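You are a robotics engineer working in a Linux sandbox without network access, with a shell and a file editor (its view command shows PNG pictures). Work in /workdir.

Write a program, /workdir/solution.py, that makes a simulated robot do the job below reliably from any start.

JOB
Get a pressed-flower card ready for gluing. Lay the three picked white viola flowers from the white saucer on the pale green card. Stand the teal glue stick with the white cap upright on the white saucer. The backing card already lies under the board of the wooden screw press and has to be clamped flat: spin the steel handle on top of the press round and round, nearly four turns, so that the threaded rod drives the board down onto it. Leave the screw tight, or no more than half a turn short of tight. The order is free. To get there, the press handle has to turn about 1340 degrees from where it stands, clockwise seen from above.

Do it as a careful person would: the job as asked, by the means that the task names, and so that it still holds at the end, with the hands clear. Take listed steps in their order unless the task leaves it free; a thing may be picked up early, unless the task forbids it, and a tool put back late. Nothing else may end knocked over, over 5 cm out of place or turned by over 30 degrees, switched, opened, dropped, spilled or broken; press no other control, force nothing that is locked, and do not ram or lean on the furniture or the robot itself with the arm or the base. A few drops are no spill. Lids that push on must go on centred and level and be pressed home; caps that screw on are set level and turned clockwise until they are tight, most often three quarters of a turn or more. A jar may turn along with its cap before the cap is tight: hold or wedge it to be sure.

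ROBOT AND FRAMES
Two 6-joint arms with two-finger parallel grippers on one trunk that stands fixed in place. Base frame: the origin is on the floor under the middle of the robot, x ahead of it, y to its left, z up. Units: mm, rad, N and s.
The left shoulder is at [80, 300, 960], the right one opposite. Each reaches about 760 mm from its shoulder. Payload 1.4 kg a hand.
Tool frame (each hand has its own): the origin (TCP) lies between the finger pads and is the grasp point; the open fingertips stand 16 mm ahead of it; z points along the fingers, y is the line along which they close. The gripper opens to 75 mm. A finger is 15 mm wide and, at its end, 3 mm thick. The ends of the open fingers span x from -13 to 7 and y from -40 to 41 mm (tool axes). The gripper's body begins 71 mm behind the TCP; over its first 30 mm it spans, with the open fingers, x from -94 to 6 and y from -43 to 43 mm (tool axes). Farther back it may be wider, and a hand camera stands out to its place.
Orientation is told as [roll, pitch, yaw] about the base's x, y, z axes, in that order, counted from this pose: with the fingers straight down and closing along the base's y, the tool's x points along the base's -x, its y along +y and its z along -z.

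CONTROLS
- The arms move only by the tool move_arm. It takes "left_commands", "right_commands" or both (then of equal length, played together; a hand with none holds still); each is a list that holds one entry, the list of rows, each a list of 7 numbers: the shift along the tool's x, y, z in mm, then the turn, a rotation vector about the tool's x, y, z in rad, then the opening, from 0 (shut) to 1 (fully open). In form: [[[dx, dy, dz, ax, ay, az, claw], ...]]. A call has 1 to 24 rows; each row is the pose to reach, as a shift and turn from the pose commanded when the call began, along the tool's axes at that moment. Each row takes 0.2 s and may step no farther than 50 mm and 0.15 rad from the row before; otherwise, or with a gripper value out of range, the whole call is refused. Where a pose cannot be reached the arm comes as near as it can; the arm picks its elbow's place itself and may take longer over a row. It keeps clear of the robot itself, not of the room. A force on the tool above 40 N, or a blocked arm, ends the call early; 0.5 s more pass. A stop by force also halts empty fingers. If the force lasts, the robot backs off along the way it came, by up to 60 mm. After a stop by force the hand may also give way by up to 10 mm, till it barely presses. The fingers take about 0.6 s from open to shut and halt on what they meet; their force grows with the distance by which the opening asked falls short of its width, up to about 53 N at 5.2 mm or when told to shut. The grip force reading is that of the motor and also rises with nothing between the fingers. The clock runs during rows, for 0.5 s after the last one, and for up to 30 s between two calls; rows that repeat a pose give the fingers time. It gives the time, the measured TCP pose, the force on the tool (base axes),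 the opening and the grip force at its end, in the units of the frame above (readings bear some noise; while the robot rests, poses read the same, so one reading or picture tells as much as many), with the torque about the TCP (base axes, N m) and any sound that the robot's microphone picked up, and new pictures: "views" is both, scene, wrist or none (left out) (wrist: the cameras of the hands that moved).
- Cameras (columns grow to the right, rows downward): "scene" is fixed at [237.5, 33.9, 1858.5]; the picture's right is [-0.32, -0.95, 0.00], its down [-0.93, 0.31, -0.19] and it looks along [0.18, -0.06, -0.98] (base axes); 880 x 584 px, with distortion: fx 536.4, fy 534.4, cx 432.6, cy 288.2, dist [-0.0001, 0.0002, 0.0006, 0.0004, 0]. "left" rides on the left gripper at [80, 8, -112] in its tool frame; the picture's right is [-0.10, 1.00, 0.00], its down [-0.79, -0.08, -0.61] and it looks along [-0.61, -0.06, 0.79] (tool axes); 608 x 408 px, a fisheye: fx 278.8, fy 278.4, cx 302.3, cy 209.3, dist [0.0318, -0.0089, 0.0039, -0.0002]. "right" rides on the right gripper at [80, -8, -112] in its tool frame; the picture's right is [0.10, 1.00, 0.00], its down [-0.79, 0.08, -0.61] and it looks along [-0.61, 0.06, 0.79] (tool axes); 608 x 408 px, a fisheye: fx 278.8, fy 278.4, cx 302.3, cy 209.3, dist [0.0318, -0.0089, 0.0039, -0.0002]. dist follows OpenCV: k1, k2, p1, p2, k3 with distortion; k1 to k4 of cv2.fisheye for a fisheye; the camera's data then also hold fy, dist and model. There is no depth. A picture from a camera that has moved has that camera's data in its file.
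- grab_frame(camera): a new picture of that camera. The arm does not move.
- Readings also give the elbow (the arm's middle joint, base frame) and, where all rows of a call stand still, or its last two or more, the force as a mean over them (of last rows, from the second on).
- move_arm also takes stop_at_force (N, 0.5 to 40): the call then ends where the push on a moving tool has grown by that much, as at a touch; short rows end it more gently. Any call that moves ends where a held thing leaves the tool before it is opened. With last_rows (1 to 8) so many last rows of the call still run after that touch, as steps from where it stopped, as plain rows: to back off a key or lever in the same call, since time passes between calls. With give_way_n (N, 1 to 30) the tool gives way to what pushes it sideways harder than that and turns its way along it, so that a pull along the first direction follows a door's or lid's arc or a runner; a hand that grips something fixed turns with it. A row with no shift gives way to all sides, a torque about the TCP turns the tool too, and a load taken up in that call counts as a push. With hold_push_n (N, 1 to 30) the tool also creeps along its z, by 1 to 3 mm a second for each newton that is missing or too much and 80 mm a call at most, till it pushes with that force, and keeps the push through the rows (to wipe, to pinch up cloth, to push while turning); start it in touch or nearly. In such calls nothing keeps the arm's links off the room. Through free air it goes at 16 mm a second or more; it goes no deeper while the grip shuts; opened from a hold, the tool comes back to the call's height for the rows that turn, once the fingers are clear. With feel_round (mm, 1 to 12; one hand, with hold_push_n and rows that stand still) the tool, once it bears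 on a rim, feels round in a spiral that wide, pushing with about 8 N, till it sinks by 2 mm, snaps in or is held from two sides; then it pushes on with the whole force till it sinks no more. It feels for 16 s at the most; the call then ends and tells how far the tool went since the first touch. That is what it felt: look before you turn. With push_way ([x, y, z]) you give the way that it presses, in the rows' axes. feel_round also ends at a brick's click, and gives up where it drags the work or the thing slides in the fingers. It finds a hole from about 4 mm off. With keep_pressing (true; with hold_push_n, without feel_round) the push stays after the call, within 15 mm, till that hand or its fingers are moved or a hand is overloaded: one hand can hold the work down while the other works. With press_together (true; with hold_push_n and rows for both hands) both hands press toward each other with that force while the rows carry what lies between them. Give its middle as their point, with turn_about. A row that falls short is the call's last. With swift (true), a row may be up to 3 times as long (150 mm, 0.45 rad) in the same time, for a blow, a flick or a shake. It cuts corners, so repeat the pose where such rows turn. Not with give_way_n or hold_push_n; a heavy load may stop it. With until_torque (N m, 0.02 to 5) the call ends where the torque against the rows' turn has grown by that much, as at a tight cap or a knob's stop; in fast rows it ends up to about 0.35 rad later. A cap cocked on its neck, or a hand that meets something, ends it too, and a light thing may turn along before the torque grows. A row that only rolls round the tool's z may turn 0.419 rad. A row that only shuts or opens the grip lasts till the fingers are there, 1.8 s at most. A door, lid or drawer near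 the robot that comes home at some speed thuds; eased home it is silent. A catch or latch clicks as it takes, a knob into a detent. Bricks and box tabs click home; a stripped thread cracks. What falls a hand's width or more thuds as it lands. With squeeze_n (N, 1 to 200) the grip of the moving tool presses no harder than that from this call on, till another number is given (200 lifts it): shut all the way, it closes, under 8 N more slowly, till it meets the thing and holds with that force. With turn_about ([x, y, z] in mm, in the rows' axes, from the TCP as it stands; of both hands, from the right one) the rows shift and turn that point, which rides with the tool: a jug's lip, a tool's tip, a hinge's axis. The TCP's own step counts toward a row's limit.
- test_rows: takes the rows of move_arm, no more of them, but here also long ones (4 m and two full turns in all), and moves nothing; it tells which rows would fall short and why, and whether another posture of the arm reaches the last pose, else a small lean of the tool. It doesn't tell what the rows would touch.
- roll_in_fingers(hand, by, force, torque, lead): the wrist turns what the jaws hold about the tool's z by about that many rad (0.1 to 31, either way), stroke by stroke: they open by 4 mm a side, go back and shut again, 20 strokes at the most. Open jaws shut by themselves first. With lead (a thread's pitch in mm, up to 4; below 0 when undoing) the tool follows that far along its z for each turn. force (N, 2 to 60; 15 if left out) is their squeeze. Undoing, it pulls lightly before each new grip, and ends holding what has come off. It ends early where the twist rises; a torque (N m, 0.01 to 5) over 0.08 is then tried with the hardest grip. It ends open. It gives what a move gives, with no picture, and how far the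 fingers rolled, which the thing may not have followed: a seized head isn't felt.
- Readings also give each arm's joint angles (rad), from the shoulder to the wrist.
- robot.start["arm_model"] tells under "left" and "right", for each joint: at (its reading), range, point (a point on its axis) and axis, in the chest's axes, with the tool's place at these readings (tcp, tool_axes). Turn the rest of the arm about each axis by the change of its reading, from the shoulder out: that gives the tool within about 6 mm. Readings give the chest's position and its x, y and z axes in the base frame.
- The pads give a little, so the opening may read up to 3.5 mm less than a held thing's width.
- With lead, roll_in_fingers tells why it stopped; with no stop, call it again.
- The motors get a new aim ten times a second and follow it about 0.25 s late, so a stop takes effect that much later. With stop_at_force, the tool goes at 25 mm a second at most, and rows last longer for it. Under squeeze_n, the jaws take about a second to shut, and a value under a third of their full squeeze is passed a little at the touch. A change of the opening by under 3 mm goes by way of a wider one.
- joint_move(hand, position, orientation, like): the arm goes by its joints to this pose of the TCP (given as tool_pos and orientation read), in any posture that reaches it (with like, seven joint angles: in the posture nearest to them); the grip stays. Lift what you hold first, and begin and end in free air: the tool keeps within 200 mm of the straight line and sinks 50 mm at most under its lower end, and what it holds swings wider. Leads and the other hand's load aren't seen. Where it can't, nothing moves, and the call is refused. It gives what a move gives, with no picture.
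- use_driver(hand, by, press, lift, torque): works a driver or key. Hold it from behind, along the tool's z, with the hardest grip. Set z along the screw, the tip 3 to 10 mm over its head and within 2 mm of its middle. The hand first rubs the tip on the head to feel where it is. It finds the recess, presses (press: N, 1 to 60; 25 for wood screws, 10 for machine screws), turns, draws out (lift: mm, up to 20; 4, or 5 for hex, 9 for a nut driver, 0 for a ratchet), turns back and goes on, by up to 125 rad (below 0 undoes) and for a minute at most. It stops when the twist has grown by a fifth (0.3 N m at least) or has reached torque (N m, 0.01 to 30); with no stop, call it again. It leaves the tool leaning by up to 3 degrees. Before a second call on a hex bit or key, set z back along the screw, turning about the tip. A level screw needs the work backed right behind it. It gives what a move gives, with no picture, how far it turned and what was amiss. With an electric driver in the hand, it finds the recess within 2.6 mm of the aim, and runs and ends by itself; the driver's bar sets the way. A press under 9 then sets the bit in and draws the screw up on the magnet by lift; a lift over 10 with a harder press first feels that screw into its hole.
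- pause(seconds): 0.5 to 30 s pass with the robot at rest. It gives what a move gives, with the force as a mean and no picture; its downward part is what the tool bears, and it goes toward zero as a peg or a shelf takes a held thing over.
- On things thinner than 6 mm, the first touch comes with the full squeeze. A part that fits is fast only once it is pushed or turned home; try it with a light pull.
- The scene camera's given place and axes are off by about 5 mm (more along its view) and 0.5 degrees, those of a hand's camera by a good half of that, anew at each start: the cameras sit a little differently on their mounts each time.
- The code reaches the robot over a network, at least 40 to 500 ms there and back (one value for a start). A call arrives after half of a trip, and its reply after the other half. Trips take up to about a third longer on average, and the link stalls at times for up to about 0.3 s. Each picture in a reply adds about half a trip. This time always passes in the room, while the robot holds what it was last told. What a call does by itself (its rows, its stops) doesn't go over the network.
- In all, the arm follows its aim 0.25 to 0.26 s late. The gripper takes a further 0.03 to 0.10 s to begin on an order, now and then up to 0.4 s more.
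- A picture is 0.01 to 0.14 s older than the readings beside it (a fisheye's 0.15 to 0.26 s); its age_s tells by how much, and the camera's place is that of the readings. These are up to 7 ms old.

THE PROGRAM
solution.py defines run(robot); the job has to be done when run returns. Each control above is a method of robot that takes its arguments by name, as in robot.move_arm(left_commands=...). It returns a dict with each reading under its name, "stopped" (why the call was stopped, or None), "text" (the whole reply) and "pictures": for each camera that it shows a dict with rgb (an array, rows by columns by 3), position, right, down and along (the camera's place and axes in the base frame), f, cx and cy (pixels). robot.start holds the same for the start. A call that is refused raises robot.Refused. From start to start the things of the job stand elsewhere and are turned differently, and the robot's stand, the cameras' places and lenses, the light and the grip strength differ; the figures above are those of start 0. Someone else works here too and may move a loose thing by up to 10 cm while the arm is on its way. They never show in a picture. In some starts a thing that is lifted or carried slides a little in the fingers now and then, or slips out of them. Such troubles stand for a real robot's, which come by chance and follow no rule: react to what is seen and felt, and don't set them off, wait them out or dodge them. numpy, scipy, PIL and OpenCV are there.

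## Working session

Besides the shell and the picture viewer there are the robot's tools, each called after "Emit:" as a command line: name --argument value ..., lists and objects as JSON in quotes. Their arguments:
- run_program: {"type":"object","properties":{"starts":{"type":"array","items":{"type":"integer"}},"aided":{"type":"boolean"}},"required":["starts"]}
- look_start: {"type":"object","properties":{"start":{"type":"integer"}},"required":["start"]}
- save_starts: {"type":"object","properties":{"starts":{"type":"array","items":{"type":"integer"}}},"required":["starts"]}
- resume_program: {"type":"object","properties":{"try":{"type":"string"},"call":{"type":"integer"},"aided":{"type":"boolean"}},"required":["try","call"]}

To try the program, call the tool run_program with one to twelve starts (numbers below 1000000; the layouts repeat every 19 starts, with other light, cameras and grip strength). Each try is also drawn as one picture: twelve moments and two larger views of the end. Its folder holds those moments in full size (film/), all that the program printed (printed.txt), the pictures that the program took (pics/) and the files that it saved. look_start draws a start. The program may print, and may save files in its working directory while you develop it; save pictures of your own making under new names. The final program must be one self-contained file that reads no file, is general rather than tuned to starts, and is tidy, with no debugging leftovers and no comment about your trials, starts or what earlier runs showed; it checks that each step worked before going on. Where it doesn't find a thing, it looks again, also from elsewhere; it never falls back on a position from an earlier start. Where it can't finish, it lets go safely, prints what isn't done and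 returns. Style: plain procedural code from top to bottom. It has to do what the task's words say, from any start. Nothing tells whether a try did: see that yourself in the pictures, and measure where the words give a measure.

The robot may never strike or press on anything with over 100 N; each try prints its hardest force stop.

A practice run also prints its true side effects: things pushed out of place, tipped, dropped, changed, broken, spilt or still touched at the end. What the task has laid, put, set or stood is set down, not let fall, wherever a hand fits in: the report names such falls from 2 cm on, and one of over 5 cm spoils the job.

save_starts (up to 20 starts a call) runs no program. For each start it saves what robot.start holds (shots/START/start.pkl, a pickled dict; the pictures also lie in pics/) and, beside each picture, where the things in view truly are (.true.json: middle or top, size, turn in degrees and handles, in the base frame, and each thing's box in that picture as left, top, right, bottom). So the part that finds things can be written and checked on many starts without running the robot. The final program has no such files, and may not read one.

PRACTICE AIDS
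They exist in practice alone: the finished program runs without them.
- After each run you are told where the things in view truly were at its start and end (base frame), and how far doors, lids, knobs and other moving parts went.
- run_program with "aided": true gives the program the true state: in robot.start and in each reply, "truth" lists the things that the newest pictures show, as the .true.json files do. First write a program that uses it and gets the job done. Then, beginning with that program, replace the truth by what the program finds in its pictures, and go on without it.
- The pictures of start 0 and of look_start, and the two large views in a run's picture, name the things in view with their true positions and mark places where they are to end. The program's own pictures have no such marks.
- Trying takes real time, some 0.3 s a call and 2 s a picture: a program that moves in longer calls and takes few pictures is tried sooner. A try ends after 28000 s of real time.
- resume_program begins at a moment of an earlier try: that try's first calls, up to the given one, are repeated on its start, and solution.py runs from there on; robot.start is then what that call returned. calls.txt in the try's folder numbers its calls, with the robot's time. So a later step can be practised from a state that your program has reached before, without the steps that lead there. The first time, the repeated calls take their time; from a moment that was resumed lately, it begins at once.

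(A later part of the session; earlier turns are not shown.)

View /workdir/dev/ends021.png

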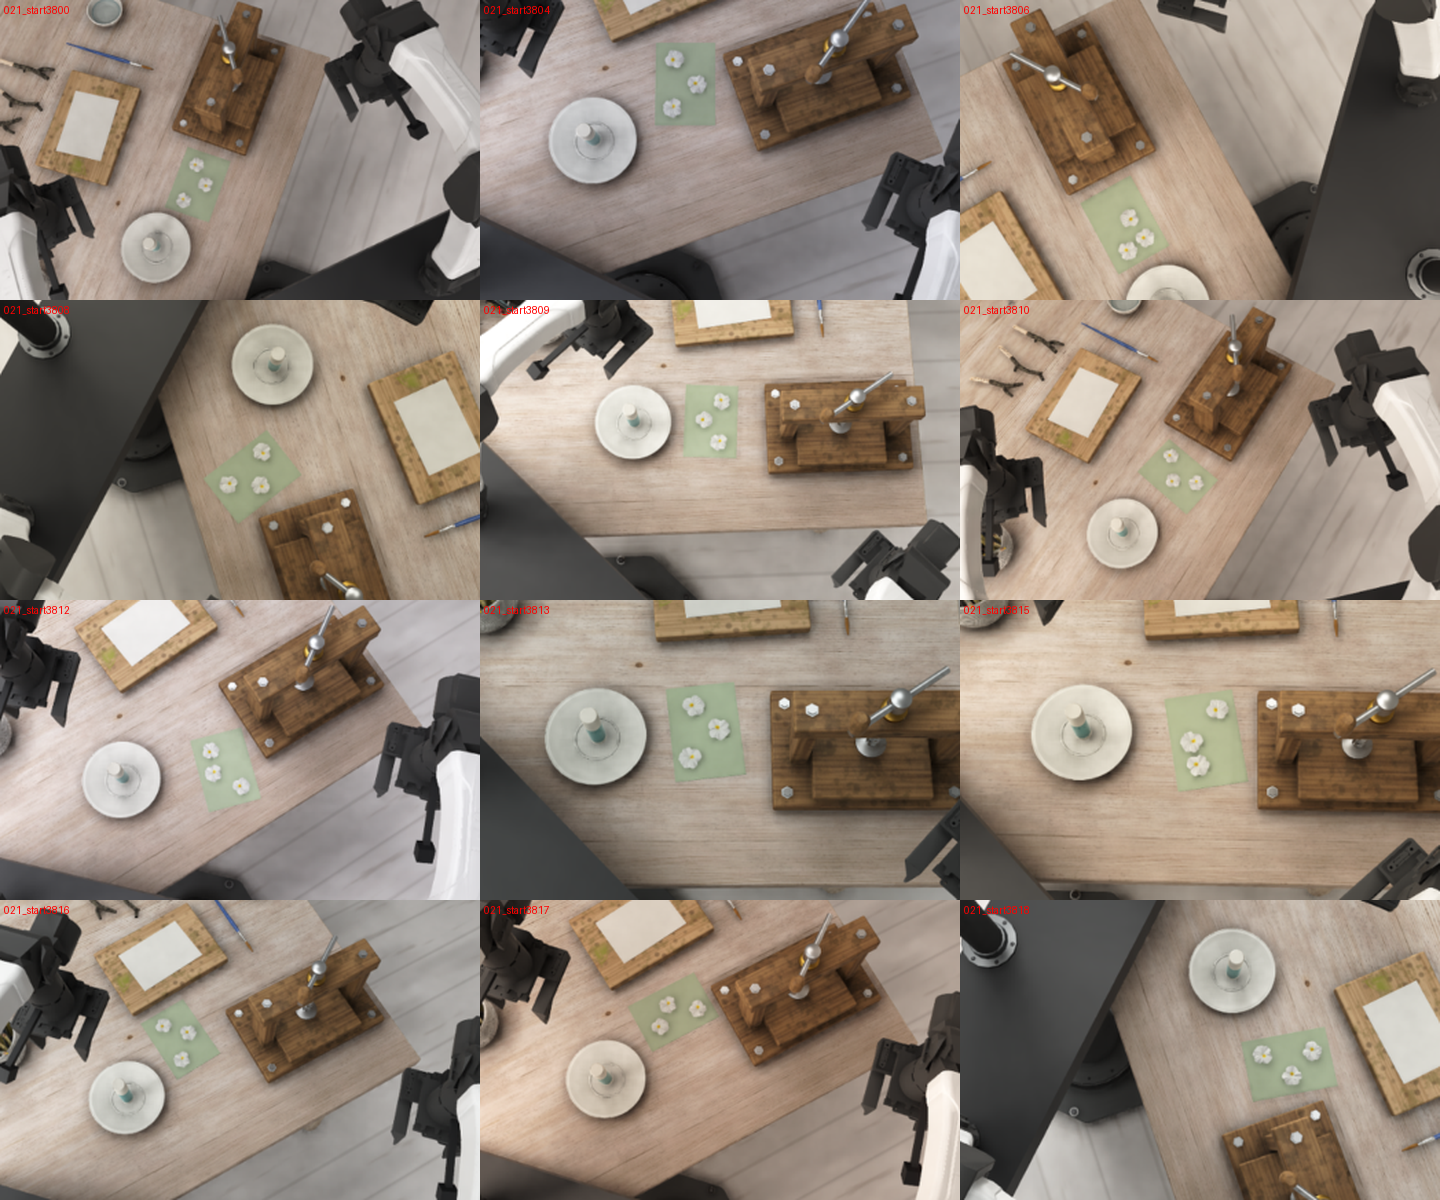

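```bash
cd /workdir/runs; for d in 021_start*; do echo "$d frames $(grep -c grab_frame $d/calls.txt) left $(ls $d/pics | grep -c 'left.*png') right $(ls $d/pics | grep -c 'right.*png') joint_moves $(grep -c joint_move $d/calls.txt) other: $(grep -vE '(move_arm|grab_frame|joint_move)$' $d/calls.txt | wc -l) $(cmp $d/solution.py ../solution.py && echo same)"; done; for d in 020_start*; do echo "$d left $(ls $d/pics | grep -c 'left.*png')"; done; cp 021_start3806/film/11_*.png /workdir/dev/end3806.png; md5sum ../solution.py
```

```text
021_start3800 frames 40 left 30 right 11 joint_moves 2 other: 0 same
021_start3804 frames 40 left 30 right 11 joint_moves 2 other: 0 same
021_start3806 frames 41 left 31 right 11 joint_moves 2 other: 0 same
021_start3808 frames 40 left 30 right 11 joint_moves 2 other: 0 same
021_start3809 frames 40 left 30 right 11 joint_moves 2 other: 0 same
021_start3810 frames 40 left 30 right 11 joint_moves 2 other: 0 same
021_start3812 frames 40 left 30 right 11 joint_moves 2 other: 0 same
021_start3813 frames 43 left 33 right 11 joint_moves 2 other: 0 same
021_start3815 frames 40 left 30 right 11 joint_moves 2 other: 0 same
021_start3816 frames 40 left 30 right 11 joint_moves 2 other: 0 same
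021_start3817 frames 40 left 30 right 11 joint_moves 2 other: 0 same
021_start3818 frames 40 left 30 right 11 joint_moves 2 other: 0 same
020_start2090 left 30
020_start2091 left 30
020_start2092 left 30
020_start2093 left 30
020_start2094 left 33
020_start2095 left 30
020_start2096 left 31
020_start2097 left 30
020_start2098 left 30
020_start2101 left 30
020_start2104 left 30
020_start2107 left 33
98a1551a4271fce8c6df0e04cb4f54be  ../solution.py
```

View /workdir/dev/end3806.png

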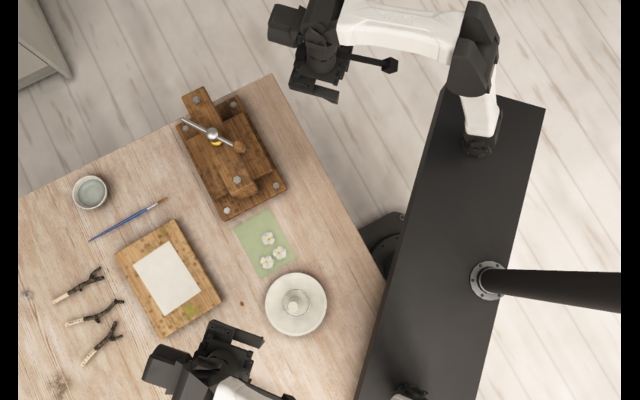

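```bash
cd /workdir/runs; python3 - <<'EOF'
import glob
from PIL import Image, ImageDraw
for d in ('021_start3813','021_start3806'):
    fs=sorted(glob.glob(d+'/pics/*left.png'))[1:]
    W,H=280,188
    M=Image.new('RGB',(W*6,H*6))
    for i,f in enumerate(fs):
        c=Image.open(f).convert('RGB').crop((80,20,530,322)).resize((W,H),Image.LANCZOS)
        ImageDraw.Draw(c).text((4,4),f.split('/')[-1],fill=(255,0,0))
        M.paste(c,((i%6)*W,(i//6)*H))
    M.save('/workdir/dev/left_%s.png'%d[-4:])
EOF
```

```text
(no output)
```

View /workdir/dev/left_3813.png

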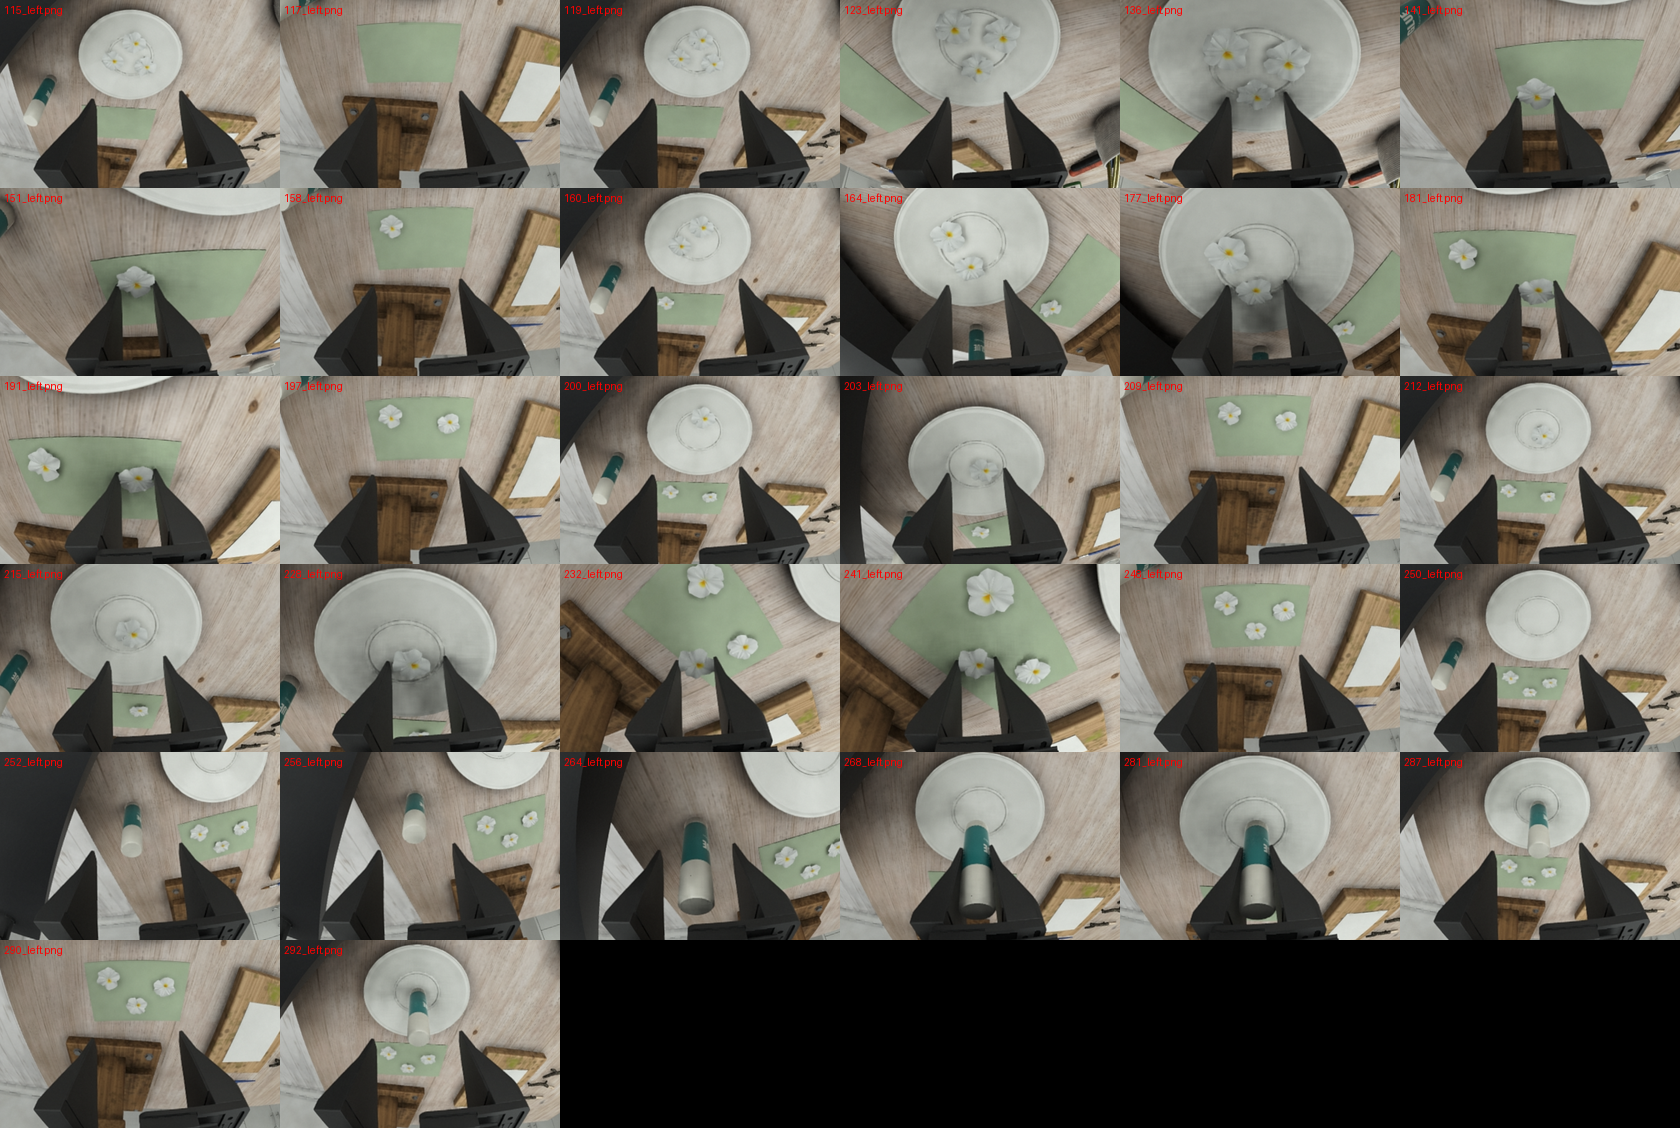

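View /workdir/dev/left_3806.png

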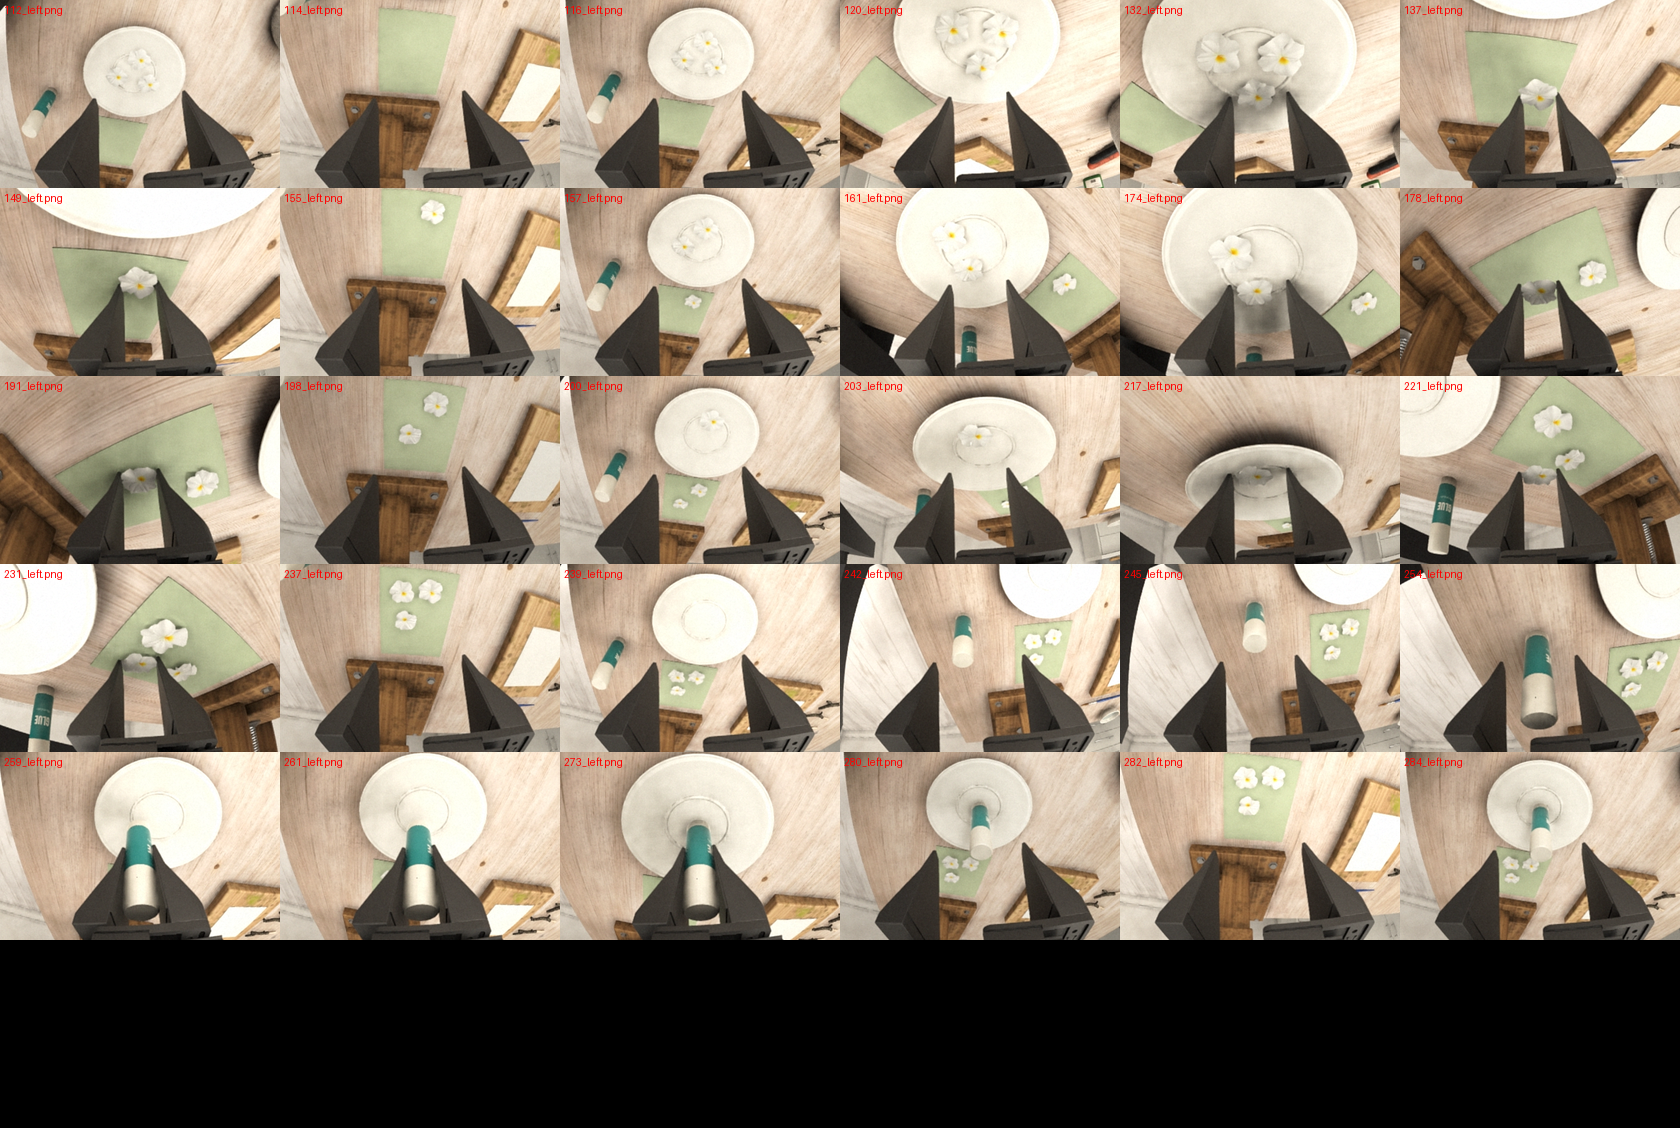

